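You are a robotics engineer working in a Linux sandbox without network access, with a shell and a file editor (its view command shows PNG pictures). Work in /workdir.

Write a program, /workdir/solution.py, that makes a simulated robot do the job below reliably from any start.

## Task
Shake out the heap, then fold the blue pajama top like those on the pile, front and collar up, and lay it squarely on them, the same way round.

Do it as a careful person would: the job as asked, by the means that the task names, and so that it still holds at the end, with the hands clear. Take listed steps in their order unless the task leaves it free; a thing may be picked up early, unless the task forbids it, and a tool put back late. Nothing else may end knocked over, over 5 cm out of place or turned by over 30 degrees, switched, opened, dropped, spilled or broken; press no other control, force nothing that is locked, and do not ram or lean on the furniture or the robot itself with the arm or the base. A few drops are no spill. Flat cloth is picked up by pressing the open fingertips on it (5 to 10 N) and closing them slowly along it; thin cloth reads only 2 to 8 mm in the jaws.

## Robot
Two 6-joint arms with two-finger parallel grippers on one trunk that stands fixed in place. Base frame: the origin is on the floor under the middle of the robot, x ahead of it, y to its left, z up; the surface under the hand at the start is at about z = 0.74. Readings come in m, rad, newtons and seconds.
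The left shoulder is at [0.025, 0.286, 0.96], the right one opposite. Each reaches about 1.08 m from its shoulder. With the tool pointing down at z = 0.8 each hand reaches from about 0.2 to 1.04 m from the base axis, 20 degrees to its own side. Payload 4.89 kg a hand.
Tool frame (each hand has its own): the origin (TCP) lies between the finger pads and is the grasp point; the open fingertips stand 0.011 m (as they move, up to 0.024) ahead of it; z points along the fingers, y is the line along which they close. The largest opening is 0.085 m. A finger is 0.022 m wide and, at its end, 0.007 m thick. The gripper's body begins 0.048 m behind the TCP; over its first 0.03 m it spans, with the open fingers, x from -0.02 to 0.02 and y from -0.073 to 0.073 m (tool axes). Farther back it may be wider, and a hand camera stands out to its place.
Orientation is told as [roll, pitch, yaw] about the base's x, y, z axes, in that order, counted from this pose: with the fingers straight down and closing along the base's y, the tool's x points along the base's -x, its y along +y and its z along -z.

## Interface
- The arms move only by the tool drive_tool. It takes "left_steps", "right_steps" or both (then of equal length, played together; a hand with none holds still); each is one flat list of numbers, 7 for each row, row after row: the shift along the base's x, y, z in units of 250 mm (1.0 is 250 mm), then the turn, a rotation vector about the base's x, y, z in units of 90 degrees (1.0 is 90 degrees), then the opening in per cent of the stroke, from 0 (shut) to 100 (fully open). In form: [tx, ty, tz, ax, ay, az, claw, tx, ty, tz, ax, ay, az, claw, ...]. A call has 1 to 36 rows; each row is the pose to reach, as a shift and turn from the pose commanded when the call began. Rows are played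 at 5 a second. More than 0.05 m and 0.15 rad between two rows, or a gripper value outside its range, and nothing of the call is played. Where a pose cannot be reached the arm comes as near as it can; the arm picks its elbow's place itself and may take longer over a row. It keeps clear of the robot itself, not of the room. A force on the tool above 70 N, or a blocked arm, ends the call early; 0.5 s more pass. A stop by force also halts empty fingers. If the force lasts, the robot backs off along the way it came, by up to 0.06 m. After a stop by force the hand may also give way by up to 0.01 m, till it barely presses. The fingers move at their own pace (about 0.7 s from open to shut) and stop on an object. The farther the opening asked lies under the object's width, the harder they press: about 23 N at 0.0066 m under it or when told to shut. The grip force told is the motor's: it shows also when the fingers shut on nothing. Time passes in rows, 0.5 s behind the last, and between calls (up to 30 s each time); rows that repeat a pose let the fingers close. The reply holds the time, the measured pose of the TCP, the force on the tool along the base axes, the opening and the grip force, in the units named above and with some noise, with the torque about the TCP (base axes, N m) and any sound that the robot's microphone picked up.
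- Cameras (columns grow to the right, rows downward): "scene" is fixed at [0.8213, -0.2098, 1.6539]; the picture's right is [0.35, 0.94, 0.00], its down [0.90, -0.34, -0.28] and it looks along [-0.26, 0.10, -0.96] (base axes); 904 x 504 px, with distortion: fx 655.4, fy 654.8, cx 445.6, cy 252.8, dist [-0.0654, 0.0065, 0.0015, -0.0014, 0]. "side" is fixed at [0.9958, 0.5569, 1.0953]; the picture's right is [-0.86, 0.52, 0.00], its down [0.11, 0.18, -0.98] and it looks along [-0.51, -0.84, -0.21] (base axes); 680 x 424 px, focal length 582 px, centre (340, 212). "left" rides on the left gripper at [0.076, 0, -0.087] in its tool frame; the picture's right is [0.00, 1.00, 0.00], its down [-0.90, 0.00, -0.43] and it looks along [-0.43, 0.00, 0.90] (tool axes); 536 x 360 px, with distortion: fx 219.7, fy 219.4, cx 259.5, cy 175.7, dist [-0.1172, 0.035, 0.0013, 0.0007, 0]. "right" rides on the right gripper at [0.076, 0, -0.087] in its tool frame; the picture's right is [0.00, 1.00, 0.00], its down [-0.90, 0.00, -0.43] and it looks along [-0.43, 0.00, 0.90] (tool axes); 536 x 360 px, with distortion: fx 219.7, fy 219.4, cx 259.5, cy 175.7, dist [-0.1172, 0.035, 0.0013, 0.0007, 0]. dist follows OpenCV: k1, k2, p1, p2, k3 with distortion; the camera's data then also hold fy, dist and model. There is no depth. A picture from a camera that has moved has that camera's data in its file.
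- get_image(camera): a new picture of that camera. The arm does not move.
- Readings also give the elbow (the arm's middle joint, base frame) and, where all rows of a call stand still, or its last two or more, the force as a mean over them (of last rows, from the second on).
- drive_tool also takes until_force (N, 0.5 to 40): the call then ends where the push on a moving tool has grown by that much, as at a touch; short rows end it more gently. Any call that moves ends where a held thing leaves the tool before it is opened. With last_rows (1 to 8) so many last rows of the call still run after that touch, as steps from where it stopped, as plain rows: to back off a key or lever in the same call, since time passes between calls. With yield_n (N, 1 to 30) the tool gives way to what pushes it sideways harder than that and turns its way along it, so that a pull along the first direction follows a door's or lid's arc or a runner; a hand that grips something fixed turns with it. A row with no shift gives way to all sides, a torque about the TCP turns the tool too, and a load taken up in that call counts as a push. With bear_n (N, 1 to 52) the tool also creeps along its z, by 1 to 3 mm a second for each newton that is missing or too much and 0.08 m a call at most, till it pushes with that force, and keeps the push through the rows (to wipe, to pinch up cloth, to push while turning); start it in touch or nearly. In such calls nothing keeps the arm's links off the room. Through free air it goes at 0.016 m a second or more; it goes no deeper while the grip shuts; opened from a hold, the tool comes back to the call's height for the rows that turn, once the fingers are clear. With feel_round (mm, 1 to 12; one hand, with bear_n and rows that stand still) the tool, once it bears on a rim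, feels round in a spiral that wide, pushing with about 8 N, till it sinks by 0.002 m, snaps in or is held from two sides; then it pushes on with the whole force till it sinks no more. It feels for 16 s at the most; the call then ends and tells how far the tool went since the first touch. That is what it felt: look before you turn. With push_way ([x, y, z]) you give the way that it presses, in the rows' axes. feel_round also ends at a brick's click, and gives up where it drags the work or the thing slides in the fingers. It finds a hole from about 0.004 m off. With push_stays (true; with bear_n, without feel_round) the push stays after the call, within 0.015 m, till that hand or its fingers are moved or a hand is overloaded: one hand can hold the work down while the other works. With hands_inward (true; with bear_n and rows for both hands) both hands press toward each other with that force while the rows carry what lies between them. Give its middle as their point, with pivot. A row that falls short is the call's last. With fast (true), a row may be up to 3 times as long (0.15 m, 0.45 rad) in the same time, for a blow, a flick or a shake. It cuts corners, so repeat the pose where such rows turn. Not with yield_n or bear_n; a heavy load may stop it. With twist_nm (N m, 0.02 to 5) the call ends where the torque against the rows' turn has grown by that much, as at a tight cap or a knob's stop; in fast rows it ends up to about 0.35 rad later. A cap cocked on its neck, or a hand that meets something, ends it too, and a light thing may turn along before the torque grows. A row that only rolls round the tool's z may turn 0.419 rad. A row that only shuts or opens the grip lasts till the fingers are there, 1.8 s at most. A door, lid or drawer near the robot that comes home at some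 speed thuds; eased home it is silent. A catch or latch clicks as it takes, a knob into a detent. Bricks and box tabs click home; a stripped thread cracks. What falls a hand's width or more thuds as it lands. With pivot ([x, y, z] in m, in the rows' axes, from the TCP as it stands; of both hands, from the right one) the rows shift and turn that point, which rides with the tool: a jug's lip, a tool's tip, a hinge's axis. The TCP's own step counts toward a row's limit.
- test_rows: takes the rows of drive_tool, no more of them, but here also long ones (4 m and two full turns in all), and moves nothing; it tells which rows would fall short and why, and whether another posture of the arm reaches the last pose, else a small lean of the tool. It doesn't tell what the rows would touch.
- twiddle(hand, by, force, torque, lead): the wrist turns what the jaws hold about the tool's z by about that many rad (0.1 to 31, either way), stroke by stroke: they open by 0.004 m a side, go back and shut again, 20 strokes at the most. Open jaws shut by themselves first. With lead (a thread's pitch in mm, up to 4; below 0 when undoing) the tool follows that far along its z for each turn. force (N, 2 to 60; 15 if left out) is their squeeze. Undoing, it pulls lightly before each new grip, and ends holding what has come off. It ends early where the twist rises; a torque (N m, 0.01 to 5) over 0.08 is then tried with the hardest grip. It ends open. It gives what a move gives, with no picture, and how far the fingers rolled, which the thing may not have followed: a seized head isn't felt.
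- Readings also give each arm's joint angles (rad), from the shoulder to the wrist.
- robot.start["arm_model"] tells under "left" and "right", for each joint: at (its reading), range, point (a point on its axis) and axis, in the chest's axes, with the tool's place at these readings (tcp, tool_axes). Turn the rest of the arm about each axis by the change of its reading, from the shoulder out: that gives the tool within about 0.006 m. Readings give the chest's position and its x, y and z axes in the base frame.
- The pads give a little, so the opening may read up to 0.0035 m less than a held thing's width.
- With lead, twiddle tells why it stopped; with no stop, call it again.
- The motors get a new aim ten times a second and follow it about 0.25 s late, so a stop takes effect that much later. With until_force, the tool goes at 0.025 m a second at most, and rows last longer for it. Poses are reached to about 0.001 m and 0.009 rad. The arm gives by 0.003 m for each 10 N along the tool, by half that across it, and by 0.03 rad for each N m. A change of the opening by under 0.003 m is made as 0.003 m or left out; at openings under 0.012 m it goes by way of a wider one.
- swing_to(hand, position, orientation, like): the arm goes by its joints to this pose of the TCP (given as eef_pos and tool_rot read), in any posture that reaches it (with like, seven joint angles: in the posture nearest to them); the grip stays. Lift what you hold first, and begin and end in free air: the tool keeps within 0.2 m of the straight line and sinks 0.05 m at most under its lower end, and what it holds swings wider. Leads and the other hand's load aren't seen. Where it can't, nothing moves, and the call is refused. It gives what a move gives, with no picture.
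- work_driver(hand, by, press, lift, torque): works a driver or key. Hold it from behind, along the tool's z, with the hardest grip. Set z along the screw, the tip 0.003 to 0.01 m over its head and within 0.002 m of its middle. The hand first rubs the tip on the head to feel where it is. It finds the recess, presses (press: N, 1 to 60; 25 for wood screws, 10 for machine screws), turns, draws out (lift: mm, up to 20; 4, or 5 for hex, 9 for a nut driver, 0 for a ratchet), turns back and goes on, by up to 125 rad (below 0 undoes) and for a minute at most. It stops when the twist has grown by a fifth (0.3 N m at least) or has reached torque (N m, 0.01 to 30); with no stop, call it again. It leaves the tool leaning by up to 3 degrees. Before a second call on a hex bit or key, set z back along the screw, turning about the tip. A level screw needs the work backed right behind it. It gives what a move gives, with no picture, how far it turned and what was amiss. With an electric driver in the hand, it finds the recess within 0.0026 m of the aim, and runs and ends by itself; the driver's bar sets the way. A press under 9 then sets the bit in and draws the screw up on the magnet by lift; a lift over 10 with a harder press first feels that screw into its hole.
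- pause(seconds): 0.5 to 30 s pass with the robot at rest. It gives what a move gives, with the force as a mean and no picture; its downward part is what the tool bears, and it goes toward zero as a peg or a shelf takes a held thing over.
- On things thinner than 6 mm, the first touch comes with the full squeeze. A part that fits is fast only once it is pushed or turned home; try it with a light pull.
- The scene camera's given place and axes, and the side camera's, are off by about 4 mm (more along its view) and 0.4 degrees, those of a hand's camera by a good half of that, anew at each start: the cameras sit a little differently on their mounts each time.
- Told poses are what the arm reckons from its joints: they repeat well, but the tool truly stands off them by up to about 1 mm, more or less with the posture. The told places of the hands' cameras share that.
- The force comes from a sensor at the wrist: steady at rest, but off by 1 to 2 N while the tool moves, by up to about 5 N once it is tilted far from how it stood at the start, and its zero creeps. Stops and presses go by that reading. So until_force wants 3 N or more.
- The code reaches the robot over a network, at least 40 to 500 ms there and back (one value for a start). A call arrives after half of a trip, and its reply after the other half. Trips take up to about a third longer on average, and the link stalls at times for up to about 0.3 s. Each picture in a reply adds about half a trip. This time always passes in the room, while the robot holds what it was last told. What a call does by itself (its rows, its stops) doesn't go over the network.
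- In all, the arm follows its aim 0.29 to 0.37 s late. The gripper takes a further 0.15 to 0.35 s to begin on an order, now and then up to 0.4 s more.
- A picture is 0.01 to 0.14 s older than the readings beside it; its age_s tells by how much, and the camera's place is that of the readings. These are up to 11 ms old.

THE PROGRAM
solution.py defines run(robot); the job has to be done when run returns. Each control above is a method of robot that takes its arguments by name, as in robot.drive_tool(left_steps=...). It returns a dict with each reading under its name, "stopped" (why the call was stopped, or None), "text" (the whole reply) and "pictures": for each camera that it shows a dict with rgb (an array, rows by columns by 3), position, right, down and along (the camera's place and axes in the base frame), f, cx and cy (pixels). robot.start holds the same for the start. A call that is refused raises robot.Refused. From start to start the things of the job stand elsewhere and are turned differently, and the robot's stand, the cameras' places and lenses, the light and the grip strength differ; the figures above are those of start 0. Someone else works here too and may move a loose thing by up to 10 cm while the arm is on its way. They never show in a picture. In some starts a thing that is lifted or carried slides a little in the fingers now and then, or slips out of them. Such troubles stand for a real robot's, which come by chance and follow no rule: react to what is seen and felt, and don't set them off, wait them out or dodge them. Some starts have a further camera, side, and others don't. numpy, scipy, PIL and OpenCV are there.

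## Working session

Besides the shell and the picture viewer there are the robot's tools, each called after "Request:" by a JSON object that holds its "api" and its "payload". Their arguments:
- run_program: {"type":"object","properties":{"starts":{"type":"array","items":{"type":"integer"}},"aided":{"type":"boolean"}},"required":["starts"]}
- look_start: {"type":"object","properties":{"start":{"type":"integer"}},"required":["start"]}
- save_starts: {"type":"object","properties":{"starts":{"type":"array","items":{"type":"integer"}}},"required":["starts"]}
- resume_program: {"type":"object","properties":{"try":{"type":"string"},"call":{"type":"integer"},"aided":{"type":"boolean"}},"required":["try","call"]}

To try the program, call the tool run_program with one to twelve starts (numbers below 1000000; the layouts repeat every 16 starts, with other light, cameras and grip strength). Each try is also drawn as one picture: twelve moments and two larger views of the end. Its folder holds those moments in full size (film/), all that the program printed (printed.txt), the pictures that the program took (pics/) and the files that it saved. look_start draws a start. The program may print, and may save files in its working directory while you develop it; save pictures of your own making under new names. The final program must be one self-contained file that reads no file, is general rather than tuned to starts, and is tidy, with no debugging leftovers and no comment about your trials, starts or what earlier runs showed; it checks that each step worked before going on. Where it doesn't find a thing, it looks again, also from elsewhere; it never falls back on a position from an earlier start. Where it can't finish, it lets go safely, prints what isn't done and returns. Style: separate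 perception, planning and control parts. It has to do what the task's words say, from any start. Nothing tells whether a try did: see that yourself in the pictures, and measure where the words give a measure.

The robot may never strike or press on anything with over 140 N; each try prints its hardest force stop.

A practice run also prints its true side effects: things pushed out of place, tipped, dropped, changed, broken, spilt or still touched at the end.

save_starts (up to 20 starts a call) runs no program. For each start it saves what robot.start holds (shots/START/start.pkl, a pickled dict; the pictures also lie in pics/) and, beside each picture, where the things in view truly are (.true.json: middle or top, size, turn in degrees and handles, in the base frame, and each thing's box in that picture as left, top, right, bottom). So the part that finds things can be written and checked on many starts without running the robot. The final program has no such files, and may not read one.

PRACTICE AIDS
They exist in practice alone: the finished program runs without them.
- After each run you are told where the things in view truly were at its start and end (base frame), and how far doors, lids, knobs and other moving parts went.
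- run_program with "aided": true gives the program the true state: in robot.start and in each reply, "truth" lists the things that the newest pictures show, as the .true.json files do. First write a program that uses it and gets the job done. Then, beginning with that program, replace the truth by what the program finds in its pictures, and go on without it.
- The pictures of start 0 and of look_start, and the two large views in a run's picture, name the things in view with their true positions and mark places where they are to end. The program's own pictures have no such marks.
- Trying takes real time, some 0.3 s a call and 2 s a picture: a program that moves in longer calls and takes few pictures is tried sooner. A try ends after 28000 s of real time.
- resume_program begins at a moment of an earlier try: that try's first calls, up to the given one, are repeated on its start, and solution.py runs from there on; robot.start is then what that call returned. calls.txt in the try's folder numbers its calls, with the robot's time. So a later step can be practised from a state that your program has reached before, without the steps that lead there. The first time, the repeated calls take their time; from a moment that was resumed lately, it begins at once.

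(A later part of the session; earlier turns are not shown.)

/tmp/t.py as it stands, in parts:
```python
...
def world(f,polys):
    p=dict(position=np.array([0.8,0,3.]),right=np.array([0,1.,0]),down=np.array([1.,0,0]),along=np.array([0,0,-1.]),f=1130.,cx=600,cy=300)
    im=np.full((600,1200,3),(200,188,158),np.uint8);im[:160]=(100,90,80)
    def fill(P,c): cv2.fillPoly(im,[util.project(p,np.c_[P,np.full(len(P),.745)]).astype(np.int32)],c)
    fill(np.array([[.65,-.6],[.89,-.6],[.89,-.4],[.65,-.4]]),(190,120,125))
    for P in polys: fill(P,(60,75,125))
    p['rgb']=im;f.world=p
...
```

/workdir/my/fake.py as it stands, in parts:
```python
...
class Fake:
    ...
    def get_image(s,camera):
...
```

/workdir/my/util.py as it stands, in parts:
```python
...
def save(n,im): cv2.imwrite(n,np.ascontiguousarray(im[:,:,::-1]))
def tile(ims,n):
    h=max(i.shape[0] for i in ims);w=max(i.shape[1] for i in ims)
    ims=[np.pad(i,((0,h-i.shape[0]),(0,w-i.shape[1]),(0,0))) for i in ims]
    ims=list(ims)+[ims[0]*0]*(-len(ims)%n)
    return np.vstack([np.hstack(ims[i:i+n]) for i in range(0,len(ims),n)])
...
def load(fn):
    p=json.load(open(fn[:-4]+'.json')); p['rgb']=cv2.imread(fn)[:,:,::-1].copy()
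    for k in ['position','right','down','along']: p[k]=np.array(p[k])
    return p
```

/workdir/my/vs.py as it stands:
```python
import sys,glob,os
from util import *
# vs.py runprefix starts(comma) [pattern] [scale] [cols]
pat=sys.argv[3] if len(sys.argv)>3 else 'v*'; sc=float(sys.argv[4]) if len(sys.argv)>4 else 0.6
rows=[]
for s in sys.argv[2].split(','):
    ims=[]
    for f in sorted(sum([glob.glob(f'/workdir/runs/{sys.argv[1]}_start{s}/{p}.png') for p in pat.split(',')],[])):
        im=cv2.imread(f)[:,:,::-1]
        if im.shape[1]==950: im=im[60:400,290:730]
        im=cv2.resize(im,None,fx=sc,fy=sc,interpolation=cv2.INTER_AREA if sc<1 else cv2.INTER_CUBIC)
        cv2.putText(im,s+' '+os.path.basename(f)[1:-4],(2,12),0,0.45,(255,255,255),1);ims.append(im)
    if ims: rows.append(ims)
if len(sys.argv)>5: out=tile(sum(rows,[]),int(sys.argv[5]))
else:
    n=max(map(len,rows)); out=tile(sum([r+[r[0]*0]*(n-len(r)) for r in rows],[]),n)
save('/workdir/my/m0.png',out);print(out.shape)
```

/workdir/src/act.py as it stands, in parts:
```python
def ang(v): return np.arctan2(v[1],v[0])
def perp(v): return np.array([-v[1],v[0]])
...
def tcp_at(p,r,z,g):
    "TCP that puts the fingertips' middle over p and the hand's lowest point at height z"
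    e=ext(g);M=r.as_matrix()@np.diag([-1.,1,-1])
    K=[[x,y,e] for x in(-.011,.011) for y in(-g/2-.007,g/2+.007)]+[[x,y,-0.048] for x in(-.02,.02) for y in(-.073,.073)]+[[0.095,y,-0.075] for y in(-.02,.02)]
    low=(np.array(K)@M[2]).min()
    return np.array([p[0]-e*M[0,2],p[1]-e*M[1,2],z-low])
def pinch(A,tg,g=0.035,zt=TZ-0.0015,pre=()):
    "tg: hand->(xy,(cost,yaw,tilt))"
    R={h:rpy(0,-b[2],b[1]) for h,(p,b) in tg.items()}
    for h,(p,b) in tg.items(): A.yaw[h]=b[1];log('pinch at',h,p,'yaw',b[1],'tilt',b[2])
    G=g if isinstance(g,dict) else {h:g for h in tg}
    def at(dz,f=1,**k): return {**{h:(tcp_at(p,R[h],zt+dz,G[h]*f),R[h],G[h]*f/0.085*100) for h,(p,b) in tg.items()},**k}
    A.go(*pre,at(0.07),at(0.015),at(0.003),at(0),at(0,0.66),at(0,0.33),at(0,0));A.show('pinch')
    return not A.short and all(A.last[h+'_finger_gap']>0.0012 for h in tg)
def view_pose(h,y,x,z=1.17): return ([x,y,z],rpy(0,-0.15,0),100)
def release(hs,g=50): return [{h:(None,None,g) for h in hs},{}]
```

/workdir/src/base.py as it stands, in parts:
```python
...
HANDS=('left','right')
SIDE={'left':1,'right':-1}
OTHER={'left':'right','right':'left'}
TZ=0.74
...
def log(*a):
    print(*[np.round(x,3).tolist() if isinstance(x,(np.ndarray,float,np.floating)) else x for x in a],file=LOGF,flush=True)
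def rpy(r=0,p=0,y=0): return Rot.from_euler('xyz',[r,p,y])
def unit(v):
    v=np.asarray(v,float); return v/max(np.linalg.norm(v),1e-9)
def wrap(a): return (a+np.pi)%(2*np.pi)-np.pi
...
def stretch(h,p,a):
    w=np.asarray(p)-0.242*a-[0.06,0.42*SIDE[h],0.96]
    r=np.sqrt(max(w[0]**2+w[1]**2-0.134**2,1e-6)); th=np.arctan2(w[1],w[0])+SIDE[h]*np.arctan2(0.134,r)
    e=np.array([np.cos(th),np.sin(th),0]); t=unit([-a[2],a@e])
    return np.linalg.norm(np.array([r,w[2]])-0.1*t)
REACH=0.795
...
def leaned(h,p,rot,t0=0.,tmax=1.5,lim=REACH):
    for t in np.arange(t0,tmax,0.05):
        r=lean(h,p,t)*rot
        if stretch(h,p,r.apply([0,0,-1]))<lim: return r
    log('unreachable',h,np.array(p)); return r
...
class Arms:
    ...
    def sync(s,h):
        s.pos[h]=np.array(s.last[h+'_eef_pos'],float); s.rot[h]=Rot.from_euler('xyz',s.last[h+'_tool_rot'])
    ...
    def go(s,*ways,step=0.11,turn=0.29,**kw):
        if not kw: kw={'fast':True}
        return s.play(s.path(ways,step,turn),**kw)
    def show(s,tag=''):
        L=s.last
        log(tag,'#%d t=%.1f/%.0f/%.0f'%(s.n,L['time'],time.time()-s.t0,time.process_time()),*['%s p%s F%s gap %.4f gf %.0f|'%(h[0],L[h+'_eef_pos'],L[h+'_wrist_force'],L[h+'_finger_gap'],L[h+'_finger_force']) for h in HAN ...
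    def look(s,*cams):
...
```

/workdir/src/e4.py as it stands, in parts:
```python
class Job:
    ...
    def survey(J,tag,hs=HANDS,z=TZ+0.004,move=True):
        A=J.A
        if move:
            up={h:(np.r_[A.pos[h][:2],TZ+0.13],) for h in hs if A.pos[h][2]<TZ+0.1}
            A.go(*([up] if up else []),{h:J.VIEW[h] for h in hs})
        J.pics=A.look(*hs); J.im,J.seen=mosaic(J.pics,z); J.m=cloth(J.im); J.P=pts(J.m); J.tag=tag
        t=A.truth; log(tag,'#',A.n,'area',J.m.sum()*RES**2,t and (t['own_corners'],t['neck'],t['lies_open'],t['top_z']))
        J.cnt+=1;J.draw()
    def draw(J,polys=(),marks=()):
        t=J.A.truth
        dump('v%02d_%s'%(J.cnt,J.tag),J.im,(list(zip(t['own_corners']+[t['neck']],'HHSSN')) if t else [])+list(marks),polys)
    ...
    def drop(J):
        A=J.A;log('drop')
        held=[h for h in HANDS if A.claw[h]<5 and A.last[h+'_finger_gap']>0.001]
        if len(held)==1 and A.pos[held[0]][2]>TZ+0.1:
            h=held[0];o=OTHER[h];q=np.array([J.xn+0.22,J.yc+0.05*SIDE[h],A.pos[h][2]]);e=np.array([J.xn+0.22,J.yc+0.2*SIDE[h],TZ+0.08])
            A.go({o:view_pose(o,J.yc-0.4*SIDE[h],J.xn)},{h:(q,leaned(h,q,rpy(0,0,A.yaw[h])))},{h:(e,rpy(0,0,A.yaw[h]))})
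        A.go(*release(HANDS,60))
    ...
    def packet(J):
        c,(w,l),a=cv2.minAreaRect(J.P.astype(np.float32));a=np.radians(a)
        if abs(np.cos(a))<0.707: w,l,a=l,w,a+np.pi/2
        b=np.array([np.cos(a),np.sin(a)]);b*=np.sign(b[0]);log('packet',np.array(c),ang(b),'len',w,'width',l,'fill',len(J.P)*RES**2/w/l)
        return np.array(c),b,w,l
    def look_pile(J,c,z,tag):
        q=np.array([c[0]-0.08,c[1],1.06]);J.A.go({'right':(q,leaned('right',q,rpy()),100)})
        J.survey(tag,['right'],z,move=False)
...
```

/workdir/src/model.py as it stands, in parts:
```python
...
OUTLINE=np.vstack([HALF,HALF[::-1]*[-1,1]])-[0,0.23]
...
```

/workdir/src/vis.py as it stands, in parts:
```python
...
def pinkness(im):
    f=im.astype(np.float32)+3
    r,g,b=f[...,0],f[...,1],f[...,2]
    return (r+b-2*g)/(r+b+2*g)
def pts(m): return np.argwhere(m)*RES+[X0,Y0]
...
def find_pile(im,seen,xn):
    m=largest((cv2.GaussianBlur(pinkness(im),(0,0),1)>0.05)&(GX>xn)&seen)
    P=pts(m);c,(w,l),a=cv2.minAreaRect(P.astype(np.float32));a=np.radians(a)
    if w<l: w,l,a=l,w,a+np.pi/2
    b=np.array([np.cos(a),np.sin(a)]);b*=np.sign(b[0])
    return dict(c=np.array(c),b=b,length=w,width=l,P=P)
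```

View /workdir/my/m0.png

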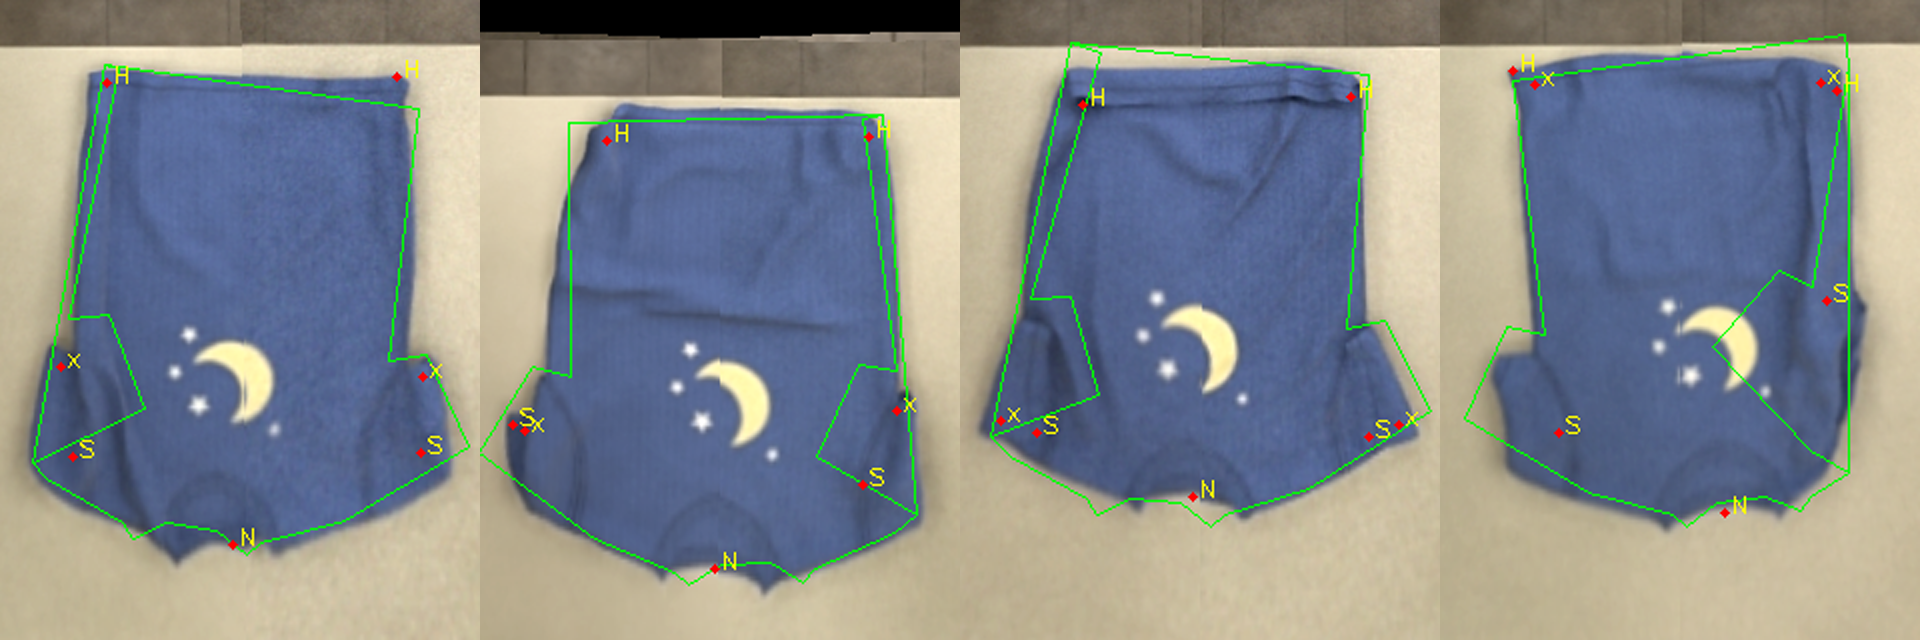

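```bash
cd /workdir; cat > src/e5.py <<'E'
def upright_frame(m):
    P=pts(m);b=np.array([1.,0]);O=np.array([P[:,0].min(),P[:,1].mean()])
    for _ in range(3):
        a=perp(b);v,u=(P-O)@b,(P-O)@a
        v0=np.median([v[np.abs(u-s)<0.004].min() for s in np.arange(-0.07,0.071,0.01) if (np.abs(u-s)<0.004).any()]);v-=v0
        rows=np.array([(s,u[k].min(),u[k].max()) for s in np.arange(0.03,0.2,0.01) for k in [np.abs(v-s)<0.003] if k.any()])
        u0=np.median(rows[:,1:].mean(1))
        us=np.arange(-0.1,0.1,0.002);tp=np.array([v[np.abs(u-s)<0.002].max(initial=0) for s in us])
        best=max(((tp[i]+tp[j]-tp[(i+j)//2],i,j) for i in range(len(us)) for j in range(i+18,min(i+32,len(us))*1)),key=lambda t:t[0]) if 0 else None
        sc=[(tp[i]+tp[j]-0.6*tp[i+10:j-9].mean(),i,j) for i in range(len(us)) for j in range(i+40,min(i+62,len(us)))]
        _,i,j=max(sc);neck=(us[i]+us[j])/2;L=(tp[i]+tp[j])/2
        slope=(neck-u0)/(L-0.115);O=O+v0*b+(u0-slope*0.115)*a;b=unit(b+slope*a)
    return dict(O=O,a=perp(b),b=b,length=L,width=np.median(rows[:,2]-rows[:,1]))
def best_tilt(h,p,yaw,b,t0=0.):
    for t in np.arange(t0,1.3,0.05):
        r=Rot.from_rotvec(-t*np.r_[perp(b),0])*rpy(0,0,yaw);ax=r.apply([0,0,-1])
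        if stretch(h,np.r_[p,TZ]-0.023*ax,ax)<REACH and stretch(h,np.r_[p,TZ+0.07]-0.023*ax,ax)<REACH: break
    return t
class Job5(Job):
    def fold_under(J,B,s,w=0.103,g=0.036):
        A=J.A;own='left' if s>0 else 'right';o=OTHER[own];O,a,b=B['O'],B['a'],B['b']
        u,v=s*((J.P-O)@a),(J.P-O)@b;k=np.abs(u-w)<0.008
        V={own:v[k].max()-0.028,o:v[k].min()+0.026};F={own:0.14,o:0.075}
        W=lambda u,v: O+s*u*a+v*b
        t=best_tilt(own,W(w,V[own]),0,b)
        tg={o:(W(w,V[o]),(0,ang(b),0)),own:(W(w,V[own]),(0,ang(b),t) if t<0.5 else (0,ang(b)-s*(np.pi-0.12),-t))}
        J.draw(marks=[(t[0],'x') for t in tg.values()])
        pre=[{own:(None,rpy(0,0,ang(b)-s*1.6))}] if t>=0.5 else []
        if not pinch(A,tg,g,pre=pre): J.drop();return False
        R0=dict(A.rot);ways=[]
        for du,dz,fu,fz,roll,st in [(0,0.03,0,0,0,0.003),(0,0.02,-0.3,0.6,0,0.006),(-0.02,0.025,-1,1,0.5,0.006),(-0.02,0.025,-1,1,0.5,0.006),(0.0,0.0,-0.85,0.85,0.7,0.006),(-0.025,0.015,0,0,1,0.004),(-0.008,0.004,0,0,1,0)]:
            wy={'step':0.04}
            for h in HANDS:
                p=W(w+du+fu*F[h],V[h]+(st if h==own else -st));z=TZ+dz+fz*F[h]
                rot=Rot.from_rotvec(np.r_[b,0]*-s*roll*(0.6 if h==own else 0.35))*R0[h]
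                rot=leaned(h,tcp_at(p,rot,z,0.02),rot)
                wy[h]=(tcp_at(p,rot,z,0.0 if dz>0.01 else 0.02),rot)
            ways.append(wy)
        A.go(*ways[:4]);A.show('lifted');A.look('side','scene')
        A.go(*ways[4:],{},*release(HANDS,28),{h:(ways[-1][h][0]+np.r_[s*a*0.015,0.05],) for h in HANDS},*([{own:(ways[-1][own][0]+[-0.15,0,0.2],rpy(0,0,-s*1.6))}] if pre else []));A.show('under')
        return not A.short
    def push(J,pile,goal,tilt=0.25):
        A=J.A;h='right';c,b=pile['c'],pile['b'];a=perp(b);d=goal-c;n=a*np.sign(a@d);dd=unit(d)
        e=c-dd*(0.1075+0.011)/(dd@n)
        r=Rot.from_rotvec(np.r_[perp(n),0]*-tilt)*rpy(0,0,ang(a))
        at=lambda p,z,**k:{h:(tcp_at(p,r,z,0.085),r,100),**k}
        A.go(at(e-dd*0.025,TZ+0.14),at(e-dd*0.025,TZ+0.02),at(e-dd*0.025,TZ+0.004),at(e+0.5*d,TZ+0.004,step=0.02));A.show('pushing')
        A.go(at(e+d,TZ+0.004,step=0.02),{},at(e+d-dd*0.02,TZ+0.006),at(e+d-dd*0.03,TZ+0.15));A.show('pushed')
    def piletruth(J):
        r=J.A.robot.get_image(camera='right');log([(t['name'],t.get('middle'),t.get('turn')) if 'middle' in t else t for t in r.get('truth') or [] if 'folded' in t['name']])
    def middle(J,B,pile,half=0.238):
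        A=J.A;O,a,b=B['O'],B['a'],B['b'];u,v=(J.P-O)@a,(J.P-O)@b;vm=B['length']-half;k=np.abs(v-vm)<0.02
        U={h:SIDE[h]*((SIDE[h]*u[k]).max()-0.018) for h in HANDS};log('middle',U['left'],U['right'])
        tg={h:(O+U[h]*a+vm*b,(0,ang(b)-SIDE[h]*np.pi/2,0)) for h in HANDS};J.draw(marks=[(t[0],'x') for t in tg.values()])
        if not pinch(A,tg,0.045): J.drop();return False
        def pose(c,b,z,tilt=0.,**k):
            for h in HANDS:
                r=Rot.from_rotvec(-tilt*np.r_[perp(b),0])*rpy(0,0,ang(b)-SIDE[h]*np.pi/2);q=np.r_[c+(U[h]+0.002*SIDE[h])*perp(b),z];k[h]=(q,leaned(h,q,r))
            return k
        c=O+vm*b;pc,pb=pile['c'],pile['b'];PZ=0.781;near=pc-pb*(0.12-0.015)
        A.go(pose(c,b,TZ+0.12,step=0.04),pose(c,b,PZ+half+0.04,step=0.05),{});A.show('hang');A.look('side','scene')
        if A.short: return False
        A.go(pose(pc+pb*0.135,pb,PZ+half+0.04,0.3,step=0.045),{'n':4});A.show('over');A.look('side','scene')
        A.go(pose(near+pb*0.04,pb,PZ+0.055,0.9,step=0.03),pose(near,pb,PZ+0.033,1.1,step=0.02),{});A.show('down');A.look('side','scene')
        A.go(*release(HANDS,35),pose(near-pb*0.045,pb,PZ+0.045,1.1,step=0.02),pose(near-pb*0.05,pb,PZ+0.14,0.5))
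def run(robot):
    J=Job5(robot);J.xn,J.yl,J.yc,J.yp=0.522,0.514,0.,-0.44
    J.VIEW={h:view_pose(h,J.yc+0.13*SIDE[h],J.xn+0.09) for h in HANDS}
    J.survey('flat',move=False);B=upright_frame(J.m);log(B)
    for s in (1,-1):
        J.fold_under(B,s);J.survey('side')
    P=J.P;B=upright_frame(J.m);log(B)
    J.look_pile([0.78,-0.55],0.779,'pile');home=find_pile(J.im,J.seen,J.xn);J.piletruth()
    goal=np.array([0.70,-0.27]);J.push(home,goal)
    J.look_pile(goal,0.779,'pile');pile=find_pile(J.im,J.seen,J.xn);log('pile',pile['c'],ang(pile['b']));J.piletruth()
    J.P=P;J.middle(B,pile);J.A.go({'left':view_pose('left',0.3,0.55)})
    J.look_pile(goal,0.795,'laid');J.piletruth();J.packet()
    J.push(pile,home['c'])
    J.look_pile(home['c'],0.795,'end');J.piletruth();J.packet()
E
sed -i '/best=max(((tp/d' src/e5.py
cat src/base.py src/vis.py src/model.py src/act.py src/e4.py src/e5.py > solution.py
cat > /tmp/t5.py <<'E'
exec(open('/tmp/t.py').read().split('for n in')[0])
f=fake.Fake(11)
flat=S.OUTLINE[:,::-1]+[0.556+0.23,0];world(f,[flat])
J=S.Job5(f);J.xn,J.yc=0.522,0;J.VIEW={h:S.view_pose(h,0.13*S.SIDE[h],0.61) for h in S.HANDS};J.survey('x')
B=S.upright_frame(J.m);print(B)
for s in (1,-1): print(J.fold_under(B,s),f.t);J.survey('x')
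world(f,[np.array([[0,-.1],[.46,-.1],[.46,.1],[0,.1]])+B['O']]);J.survey('x')
home=dict(c=np.array([0.783,-0.545]),b=S.unit([1,-0.1]));pile=dict(home,c=np.array([0.7,-0.27]))
P=J.P;J.look_pile(home['c'],0.78,'p');J.push(home,pile['c']);print('pushed');J.look_pile(pile['c'],0.78,'p');J.P=P;J.middle(B,pile);print('mid');J.A.go({'left':S.view_pose('left',0.3,0.55)});J.push(pile,home['c']);print(f.t)
os.system('grep "unreach\|pinch at" log.txt')
E
python3 /tmp/t5.py; python3 -c "
import json;print(json.load(open('/workdir/shots/11/pics/000_scene.true.json')))" 2>/dev/null | cut -c1-900
```

```text
pinch at right [0.582, 0.102] yaw 0.006 tilt 0
pinch at left [0.968, 0.104] yaw 0.006 tilt 0.3
pinch at left [0.582, -0.104] yaw 0.006 tilt 0
pinch at right [0.97, -0.102] yaw 0.006 tilt 0.3
pinch at left [0.779, 0.08] yaw -1.565 tilt 0
pinch at right [0.779, -0.084] yaw 1.577 tilt 0
{'O': array([ 0.55598642, -0.00163079]), 'a': array([-0.0057336 ,  0.99998356]), 'b': array([0.99998356, 0.0057336 ]), 'length': np.float64(0.4610268199611185), 'width': np.float64(0.3380173761130569)}
True 10.8
True 22.200000000000003
pushed
mid
62.19999999999998
{'time_s': 0.0, 'things': [{'name': 'blue pajama top', 'centre': [0.756, -0.139, 0.772], 'corners': [[0.857, -0.173, 0.749], [0.754, 0.0, 0.744], [0.655, -0.108, 0.748], [0.706, -0.237, 0.797]], 'top_z': 0.834, 'own_corners': [[0.791, -0.193, 0.741], [0.751, -0.13, 0.741], [0.767, -0.02, 0.741], [0.84, -0.132, 0.741]], 'lies_open': 0.18, 'neck': [0.806, -0.031, 0.743], 'box': [350, 278, 527, 416]}, {'name': 'folded pink pajama top', 'centre': [0.789, -0.543, 0.771], 'size': [0.215, 0.244, 0.021], 'yaw': -97.0, 'tilt': 0, 'foot_top_z': [0.761, 0.781], 'box': [45, 237, 225, 425]}, {'name': 'folded green pajama top', 'centre': [0.786, -0.557, 0.75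], 'size': [0.215, 0.244, 0.021], 'yaw': -99.0, 'tilt': 0, 'foot_top_z': [0.738, 0.762], 'box': [114, 236, 228, 379]}]}/tmp/t5.py:10: SyntaxWarning: invalid escape sequence '\|'
  os.system('grep "unreach\|pinch at" log.txt')
```

```bash
cd /workdir; sed -i "s/(t\['name'\],t.get('middle'),t.get('turn')) if 'middle' in t else t for/(t['name'][7:11],t['centre'],t['yaw'],t['tilt']) for/" src/e5.py; cat src/base.py src/vis.py src/model.py src/act.py src/e4.py src/e5.py > solution.py
```

```text
(no output)
```

Request:
{"api": "resume_program", "payload": {"try": "005_start11", "call": 31, "aided": true}}

```text
start 11: the program ran to its end; ended at 198 s after 46 calls; force stops 0; side effects: pj pile was pushed out of place; picture: runs/006_start11/film.png
truly, at the start (base frame, m): blue pajama top middle [0.756, -0.139, 0.772], its own corners (two of the hem, then the upper outer ends) [[0.791, -0.193, 0.741], [0.751, -0.13, 0.741], [0.767, -0.02, 0.741], [0.84, -0.132, 0.741]], the middle of its top edge [0.806, -0.031, 0.743], 18% lying open; folded pink pajama top middle [0.789, -0.543, 0.771], turned -97.0 degrees; folded green pajama top middle [0.786, -0.557, 0.75], turned -99.0 degrees
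truly, at the end (base frame, m): blue pajama top middle [0.766, -0.452, 0.765], its own corners (two of the hem, then the upper outer ends) [[0.862, -0.444, 0.754], [0.81, -0.506, 0.753], [0.831, -0.489, 0.777], [0.804, -0.465, 0.757]], the middle of its top edge [0.867, -0.516, 0.742], 20% lying open; folded pink pajama top middle [0.669, -0.587, 0.771], turned -124.0 degrees; folded green pajama top middle [0.671, -0.58, 0.75], turned -122.0 degrees
```

```bash
cd /workdir/my; python3 vs.py 006 11 'v*' 1.0 4; cut -c1-200 ../runs/006_start11/log.txt
```

```text
(680, 1760, 3)
flat # 2 area 0.161 ([[0.555, 0.157, 0.751], [0.563, -0.134, 0.742], [0.936, -0.169, 0.741], [0.931, 0.18, 0.741]], [1.025, -0.008, 0.748], 0.89, 0.765)
{'O': array([0.55630784, 0.0094836 ]), 'a': array([0.04049496, 0.99917974]), 'b': array([ 0.99917974, -0.04049496]), 'length': np.float64(0.4740926827196953), 'width': np.float64(0.3304609656755334)}
pinch at right [0.586, 0.111] yaw -0.041 tilt 0
pinch at left [0.98, 0.095] yaw -0.041 tilt 0.35
pinch #3 t=126.2/63/2 l p[0.9724, 0.0951, 0.7684] F[0.0, -0.5, 4.3] gap 0.0036 gf 31| r p[0.5862, 0.1123, 0.7662] F[-0.5, -0.5, 6.5] gap 0.0044 gf 8|
lifted #4 t=128.7/81/2 l p[0.9669, -0.0558, 0.9326] F[-1.4, -0.2, -0.9] gap 0.0031 gf 31| r p[0.5763, 0.0209, 0.8658] F[1.5, -0.3, 0.3] gap 0.0039 gf 8|
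under #7 t=132.3/113/2 l p[0.9726, 0.1159, 0.8256] F[0.4, -1.5, -0.5] gap 0.0231 gf 0| r p[0.5859, 0.1265, 0.8228] F[-1.5, -1.1, 0.0] gap 0.0239 gf 0|
side # 10 area 0.127 ([[0.56, 0.086, 0.742], [0.565, -0.126, 0.742], [0.939, -0.169, 0.741], [0.925, -0.007, 0.741]], [1.031, 0.0, 0.742], 0.72, 0.768)
pinch at left [0.588, -0.095] yaw -0.041 tilt 0
pinch at right [0.982, -0.111] yaw -0.041 tilt 0.35
pinch #11 t=143.7/176/2 l p[0.5886, -0.0955, 0.7664] F[0.3, -0.4, 5.7] gap 0.0047 gf 7| r p[0.9732, -0.11, 0.7679] F[0.1, -0.6, 3.5] gap 0.0029 gf 31|
lifted #12 t=146.4/195/2 l p[0.5866, -0.0041, 0.8661] F[2.6, 0.3, -0.4] gap 0.0044 gf 6| r p[0.9794, 0.0393, 0.932] F[-1.5, -0.9, -1.3] gap 0.0029 gf 31|
under #15 t=150.2/229/2 l p[0.5874, -0.1107, 0.8235] F[0.5, 0.9, -0.7] gap 0.0237 gf 0| r p[0.9726, -0.1308, 0.8262] F[0.3, 0.4, -1.0] gap 0.0239 gf 0|
side # 18 area 0.1 ([[0.571, 0.076, 0.741], [0.58, -0.08, 0.743], [0.954, 0.02, 0.751], [0.914, -0.014, 0.741]], [1.035, -0.005, 0.742], 0.56, 0.77)
{'O': array([0.57241216, 0.00752004]), 'a': array([0.03697323, 0.99931626]), 'b': array([ 0.99931626, -0.03697323]), 'length': np.float64(0.462882086156923), 'width': np.float64(0.21230028587002736)}
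pile # 20 area 0.06 ([[0.571, 0.076, 0.741], [0.58, -0.08, 0.743], [0.954, 0.02, 0.751], [0.914, -0.014, 0.741]], [1.035, -0.005, 0.742], 0.56, 0.77)
[('pink', [0.789, -0.543, 0.771], -97.0, 0), ('gree', [0.786, -0.557, 0.75], -99.0, 0)]
pushing #21 t=160.1/242/2 l p[0.6124, 0.1299, 1.1701] F[0.4, 0.1, -0.3] gap 0.0853 gf 0| r p[0.7769, -0.5322, 0.7594] F[0.8, -2.3, 4.1] gap 0.0861 gf 0|
pushed #22 t=164.2/246/2 l p[0.6125, 0.1298, 1.1702] F[0.3, -0.2, -0.1] gap 0.0853 gf 0| r p[0.7449, -0.424, 0.9032] F[-0.1, 0.0, -0.2] gap 0.0853 gf 0|
pile # 24 area 0.052 ([[0.571, 0.076, 0.741], [0.58, -0.08, 0.743], [0.954, 0.02, 0.751], [0.914, -0.014, 0.741]], [1.035, -0.005, 0.742], 0.56, 0.77)
pile [0.735, -0.021] 0.029
[('pink', [0.715, -0.275, 0.771], -89.0, 0), ('gree', [0.713, -0.282, 0.75], -90.0, 0)]
middle 0.098 -0.091
pinch at left [0.801, 0.097] yaw -1.608 tilt 0
pinch at right [0.794, -0.092] yaw 1.534 tilt 0
pinch #25 t=170.7/272/3 l p[0.8019, 0.0959, 0.7679] F[-0.4, 0.6, 9.4] gap 0.0060 gf 25| r p[0.794, -0.0912, 0.7676] F[-0.7, -0.5, 7.5] gap 0.0044 gf 31|
hang #26 t=173.1/296/3 l p[0.8006, 0.0982, 1.0593] F[0.5, 0.0, -0.5] gap 0.0060 gf 24| r p[0.7931, -0.0937, 1.0597] F[0.2, 0.0, -0.4] gap 0.0044 gf 30|
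over #29 t=175.2/312/3 l p[0.8671, 0.0819, 1.0596] F[0.1, -0.4, -0.6] gap 0.0060 gf 24| r p[0.8724, -0.11, 1.0593] F[-0.4, -0.3, -1.2] gap 0.0044 gf 31|
down #32 t=178.9/349/3 l p[0.6272, 0.0757, 0.8142] F[0.7, -1.0, -0.4] gap 0.0057 gf 23| r p[0.632, -0.1172, 0.8141] F[0.0, -0.5, -0.6] gap 0.0039 gf 31|
laid # 38 area 0.041 ([[0.812, 0.068, 0.746], [0.797, -0.111, 0.742], [0.798, -0.041, 0.751], [0.772, 0.009, 0.757]], [0.851, -0.013, 0.742], 0.32, 0.801)
[('pink', [0.715, -0.275, 0.771], -89.0, 0), ('gree', [0.713, -0.282, 0.75], -90.0, 0)]
packet [0.711, -0.036] -0.121 len 0.21 width 0.239 fill 0.816
pushing #39 t=191.6/406/3 l p[0.5504, 0.2996, 1.1703] F[0.4, 0.1, -0.3] gap 0.0848 gf 0| r p[0.7481, -0.1624, 0.7579] F[-0.9, 1.2, 0.1] gap 0.0853 gf 0|
pushed #40 t=195.9/466/3 l p[0.5503, 0.2997, 1.1703] F[0.6, 0.0, 0.1] gap 0.0848 gf 0| r p[0.7687, -0.3958, 0.9032] F[-0.6, -0.4, -0.3] gap 0.0853 gf 0|
end # 42 area 0.026 ([[0.862, -0.444, 0.754], [0.81, -0.506, 0.753], [0.831, -0.489, 0.777], [0.804, -0.465, 0.757]], [0.867, -0.516, 0.742], 0.2, 0.802)
[('pink', [0.669, -0.587, 0.771], -124.0, 0), ('gree', [0.671, -0.58, 0.75], -122.0, 0)]
packet [0.766, -0.452] -0.585 len 0.22 width 0.148 fill 0.802
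```

View /workdir/my/m0.png

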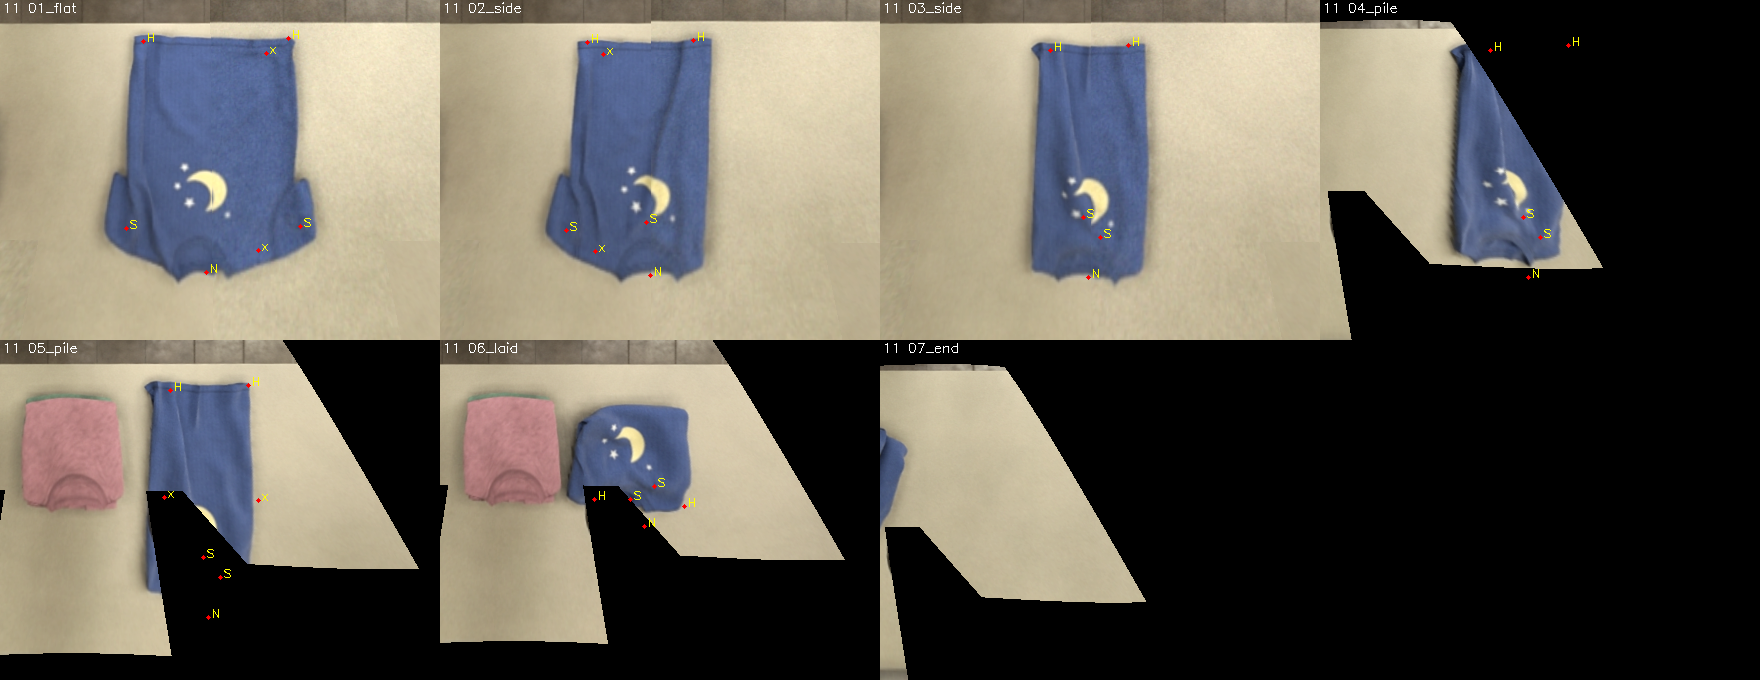

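```bash
cd /workdir/my; cat > raw.py <<'E'
import sys,glob
from util import *
# raw.py run pattern[,pattern] width cols [crop x0,y0,x1,y1 as fractions]
ims=[];W=int(sys.argv[3])
for r in sys.argv[1].split(','):
  for f in sorted(sum([glob.glob(f'/workdir/runs/{r}/pics/{p}.png') for p in sys.argv[2].split(',')],[])):
    im=cv2.imread(f)[:,:,::-1]
    if len(sys.argv)>5:
        c=[float(x) for x in sys.argv[5].split(',')];h,w=im.shape[:2];im=im[int(c[1]*h):int(c[3]*h),int(c[0]*w):int(c[2]*w)]
    im=cv2.resize(im,(W,int(W*im.shape[0]/im.shape[1])),interpolation=cv2.INTER_AREA if W<im.shape[1] else cv2.INTER_CUBIC)
    cv2.putText(im,r[4:]+' '+f.split('/')[-1][:-4],(5,16),0,0.5,(255,0,0),1);ims.append(im)
save('/workdir/my/m0.png',tile(ims,int(sys.argv[4])))
E
python3 raw.py 006_start11 '*scene,*side' 400 4 0.2,0.2,0.85,1; ls ../runs/006_start11/pics | grep png | tr '\n' ' '
```

```text
046_left.png 047_right.png 051_side.png 052_scene.png 055_left.png 056_right.png 060_side.png 061_scene.png 064_left.png 065_right.png 068_right.png 069_right.png 074_right.png 075_right.png 079_side.png 080_scene.png 082_side.png 083_scene.png 085_side.png 086_scene.png 090_right.png 091_right.png 096_right.png 097_right.png 
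```

View /workdir/my/m0.png

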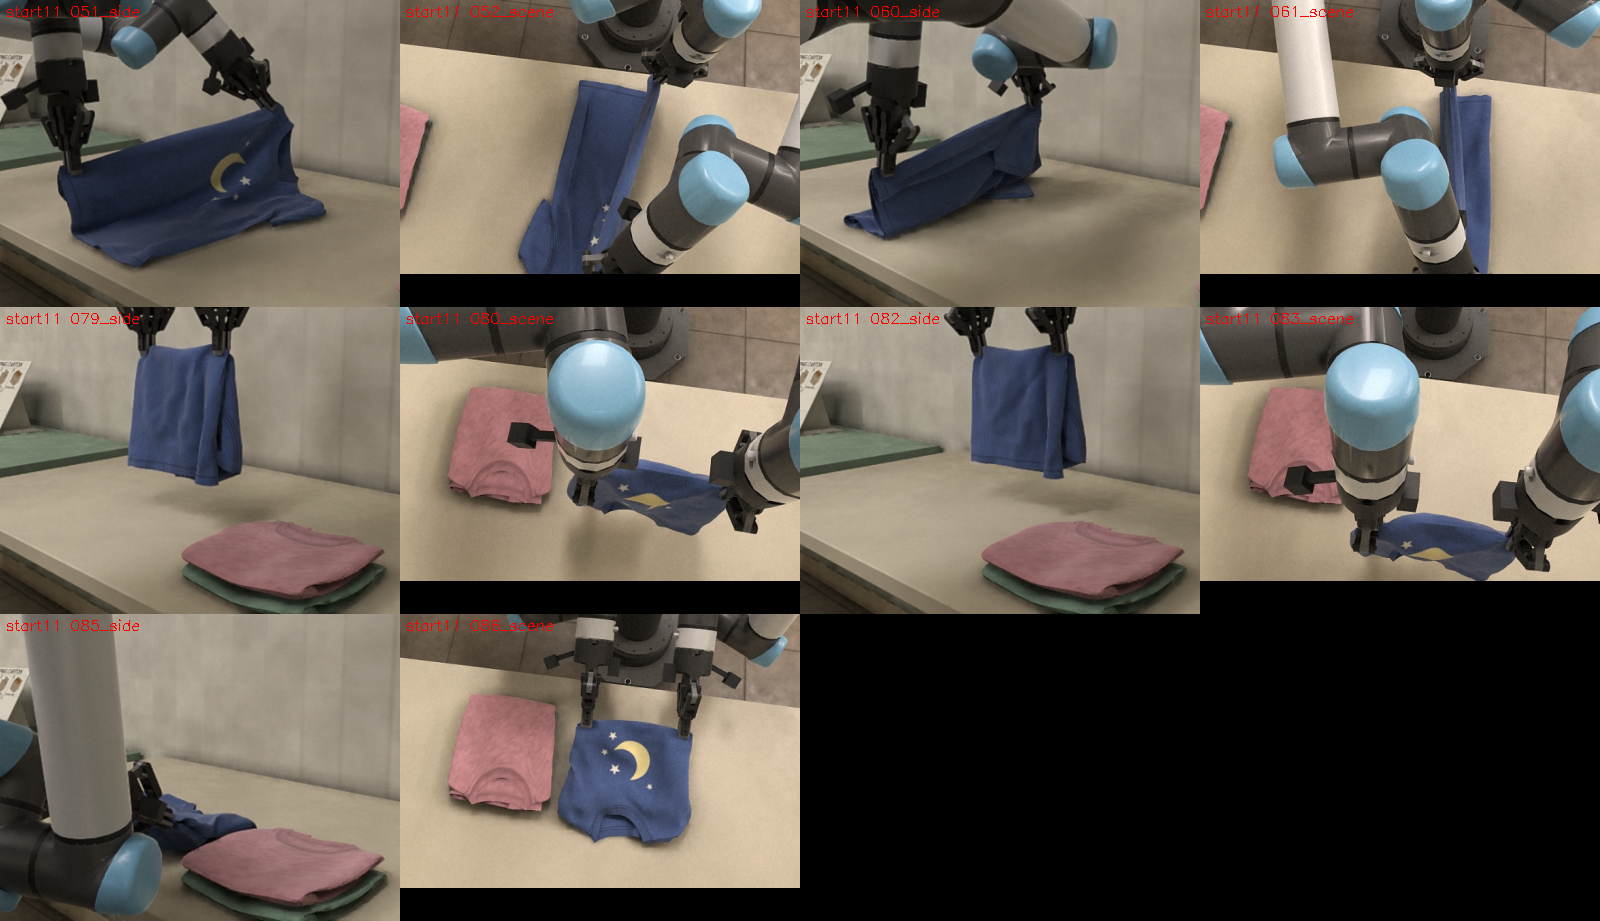

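```bash
cd /workdir; sed -n 44,52p runs/006_start11/calls.txt; python3 - <<'E'
s=open('src/vis.py').read()
s=s.replace("return (r+b-2*g)/(r+b+2*g)","return np.minimum((r+b-2*g)/(r+b+2*g),(r-g)/(r+g))")
open('src/vis.py','w').write(s)
s=open('src/e5.py').read()
s=s.replace("if not pinch(A,tg,0.045): J.drop();return False","if not pinch(A,tg,0.08): J.drop();return False")
s=s.replace("(SIDE[h]*u[k]).max()-0.018","(SIDE[h]*u[k]).max()-0.022").replace("near=pc-pb*(0.12-0.015)","near=pc-pb*(0.12-0.018)").replace("pose(pc+pb*0.135,pb,PZ+half+0.04,0.3","pose(pc+pb*0.15,pb,PZ+half+0.015,0.4")
s=s.replace("{'n':4});A.show('over');A.look('side','scene')","{'n':4});A.show('over')")
s=s[:s.index("def run(robot)")]+'''
def rot2(a): return np.array([np.cos(a),np.sin(a)])
class Job6(Job5):
    def drag(J,c,th,goal,th1,z,force=7):
        A=J.A;h='right';r=rpy(0,0,th+np.pi/2);at=lambda p,r,z,**k:{h:(np.r_[p,z],r,100),**k}
        A.go(at(c,r,z+0.09),at(c,r,z+0.022));A.go(at(c,r,z-0.02),step=0.01,until_force=3);A.show('touch');z=A.pos[h][2]
        A.go({h:(),'n':3},at(goal,rpy(0,0,th1+np.pi/2),z),{},step=0.025,turn=0.1,bear_n=force);A.show('dragged');A.sync(h)
        A.go({h:(A.pos[h]+[0,0,0.08],)})
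    def shove(J,c,th,k,d,dth,tilt=0.45):
        "push along the side normal k quarter turns from the heading"
        A=J.A;h='right';half=(0.1075 if k%2 else 0.122)+0.011
        def at(f,back,z,**kw):
            t=th+k*np.pi/2+dth*f;p=c+d*f*np.sinc(dth*f/2/np.pi)*rot2(t-dth*f/2)-(half+back)*rot2(t)
            yaw=t if abs(wrap(t))<2.4 else t+np.pi
            r=Rot.from_rotvec(np.r_[perp(rot2(t)),0]*-tilt)*rpy(0,0,wrap(yaw));return {h:(tcp_at(p,r,z,0.085),r,100),**kw}
        n=int(d/0.025)+1;z=TZ+0.006
        A.go(at(0,0.035,TZ+0.15),at(0,0.035,TZ+0.03),at(0,0.035,z),at(0,0.015,z),at(0,0,z),*[at(f,0,z) for f in np.arange(1,n+1)/n]);A.show('pushing')
        A.go(at(1,0.025,z),at(1,0.035,TZ+0.15))
def run(robot):
    J=Job6(robot);J.xn,J.yl,J.yc,J.yp=0.522,0.514,0.,-0.44
    J.VIEW={h:view_pose(h,J.yc+0.13*SIDE[h],J.xn+0.09) for h in HANDS}
    J.survey('strip',move=False);P=J.P;B=upright_frame(J.m);log(B)
    def see(c):
        J.look_pile(c,0.775,'pile');p=find_pile(J.im,J.seen,J.xn);log('pile',p['c'],np.degrees(ang(p['b']))-90,p['length'],p['width']);J.piletruth();return p
    home=see([0.78,-0.55]);goal=np.array([0.68,-0.245])
    J.drag(home['c'],ang(home['b']),goal,0.05,0.781);pile=see(goal)
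    if np.linalg.norm(pile['c']-goal)>0.05:
        J.push(pile,goal);pile=see(goal)
    J.P=P;J.middle(B,pile);J.A.go({'left':view_pose('left',0.3,0.55)})
    def seep(c):
        J.look_pile(c,0.79,'laid');J.piletruth();log(J.A.truth['corners']);return J.packet()
    seep(goal)
    th=ang(pile['b']);th1=ang(home['b'])-0.3;d=np.linalg.solve(np.c_[rot2(th),rot2((th+th1)/2-np.pi/2)],home['c']-pile['c']);log(d)
    J.shove(pile['c'],th,0,d[0],0);c=pile['c']+d[0]*rot2(th);seep(c)
    J.shove(c,th,-1,d[1],th1-th);c,b,_,_=seep(home['c'])
    J.drag(c,ang(b),home['c'],ang(home['b']),0.81);seep(home['c'])
'''
open('src/e5.py','w').write(s)
E
cat src/base.py src/vis.py src/model.py src/act.py src/e4.py src/e5.py > solution.py
cat > /tmp/t5.py <<'E'
exec(open('/tmp/t.py').read().split('for n in')[0])
f=fake.Fake(11)
world(f,[np.array([[0,-.1],[.46,-.1],[.46,.1],[0,.1]])+[0.56,0]])
J=S.Job6(f);J.xn,J.yc=0.522,0;J.VIEW={h:S.view_pose(h,0.13*S.SIDE[h],0.61) for h in S.HANDS};J.survey('x')
B=S.upright_frame(J.m);print(B)
home=dict(c=np.array([0.783,-0.545]),b=S.unit([1,-0.1]));pile=dict(b=S.unit([1,0.05]),c=np.array([0.68,-0.245]))
P=J.P;J.look_pile(home['c'],0.78,'p');J.drag(home['c'],-.1,pile['c'],0.05,0.781);print('pushed');J.look_pile(pile['c'],0.78,'p');J.P=P;J.middle(B,pile);print('mid');J.A.go({'left':S.view_pose('left',0.3,0.55)});J.shove(pile['c'],.05,0,0.15,0);print(f.t);J.shove(pile['c']+[.15,0],.05,-1,0.3,-.45);print(f.t)
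os.system('grep "unreach" log.txt')
E
python3 /tmp/t5.py
```

```text
44 146.4 s get_image
45 146.5 s get_image
46 150.2 s drive_tool
47 152.4 s drive_tool
48 152.5 s get_image
49 152.6 s get_image
50 155.5 s drive_tool
51 155.6 s get_image
52 155.8 s get_image
{'O': array([ 0.55765166, -0.02001015]), 'a': array([-0.17279785,  0.98495731]), 'b': array([0.98495731, 0.17279785]), 'length': np.float64(0.46939176587345877), 'width': np.float64(0.2058716339753633)}
pushed
mid
37.300000000000004
43.900000000000006
```

Request:
{"api": "resume_program", "payload": {"try": "006_start11", "call": 47, "aided": true}}

```text
start 11: the program ran to its end; ended at 216 s after 42 calls; force stops 0; side effects: none; picture: runs/007_start11/film.png
truly, at the start (base frame, m): blue pajama top middle [0.756, -0.139, 0.772], its own corners (two of the hem, then the upper outer ends) [[0.791, -0.193, 0.741], [0.751, -0.13, 0.741], [0.767, -0.02, 0.741], [0.84, -0.132, 0.741]], the middle of its top edge [0.806, -0.031, 0.743], 18% lying open; folded pink pajama top middle [0.789, -0.543, 0.771], turned -97.0 degrees; folded green pajama top middle [0.786, -0.557, 0.75], turned -99.0 degrees
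truly, at the end (base frame, m): blue pajama top middle [0.778, -0.536, 0.791], its own corners (two of the hem, then the upper outer ends) [[0.905, -0.517, 0.792], [0.832, -0.673, 0.77], [0.809, -0.56, 0.786], [0.827, -0.525, 0.796]], the middle of its top edge [0.892, -0.577, 0.779], 31% lying open; folded pink pajama top middle [0.779, -0.529, 0.771], turned -117.0 degrees; folded green pajama top middle [0.773, -0.522, 0.75], turned -117.0 degrees
```

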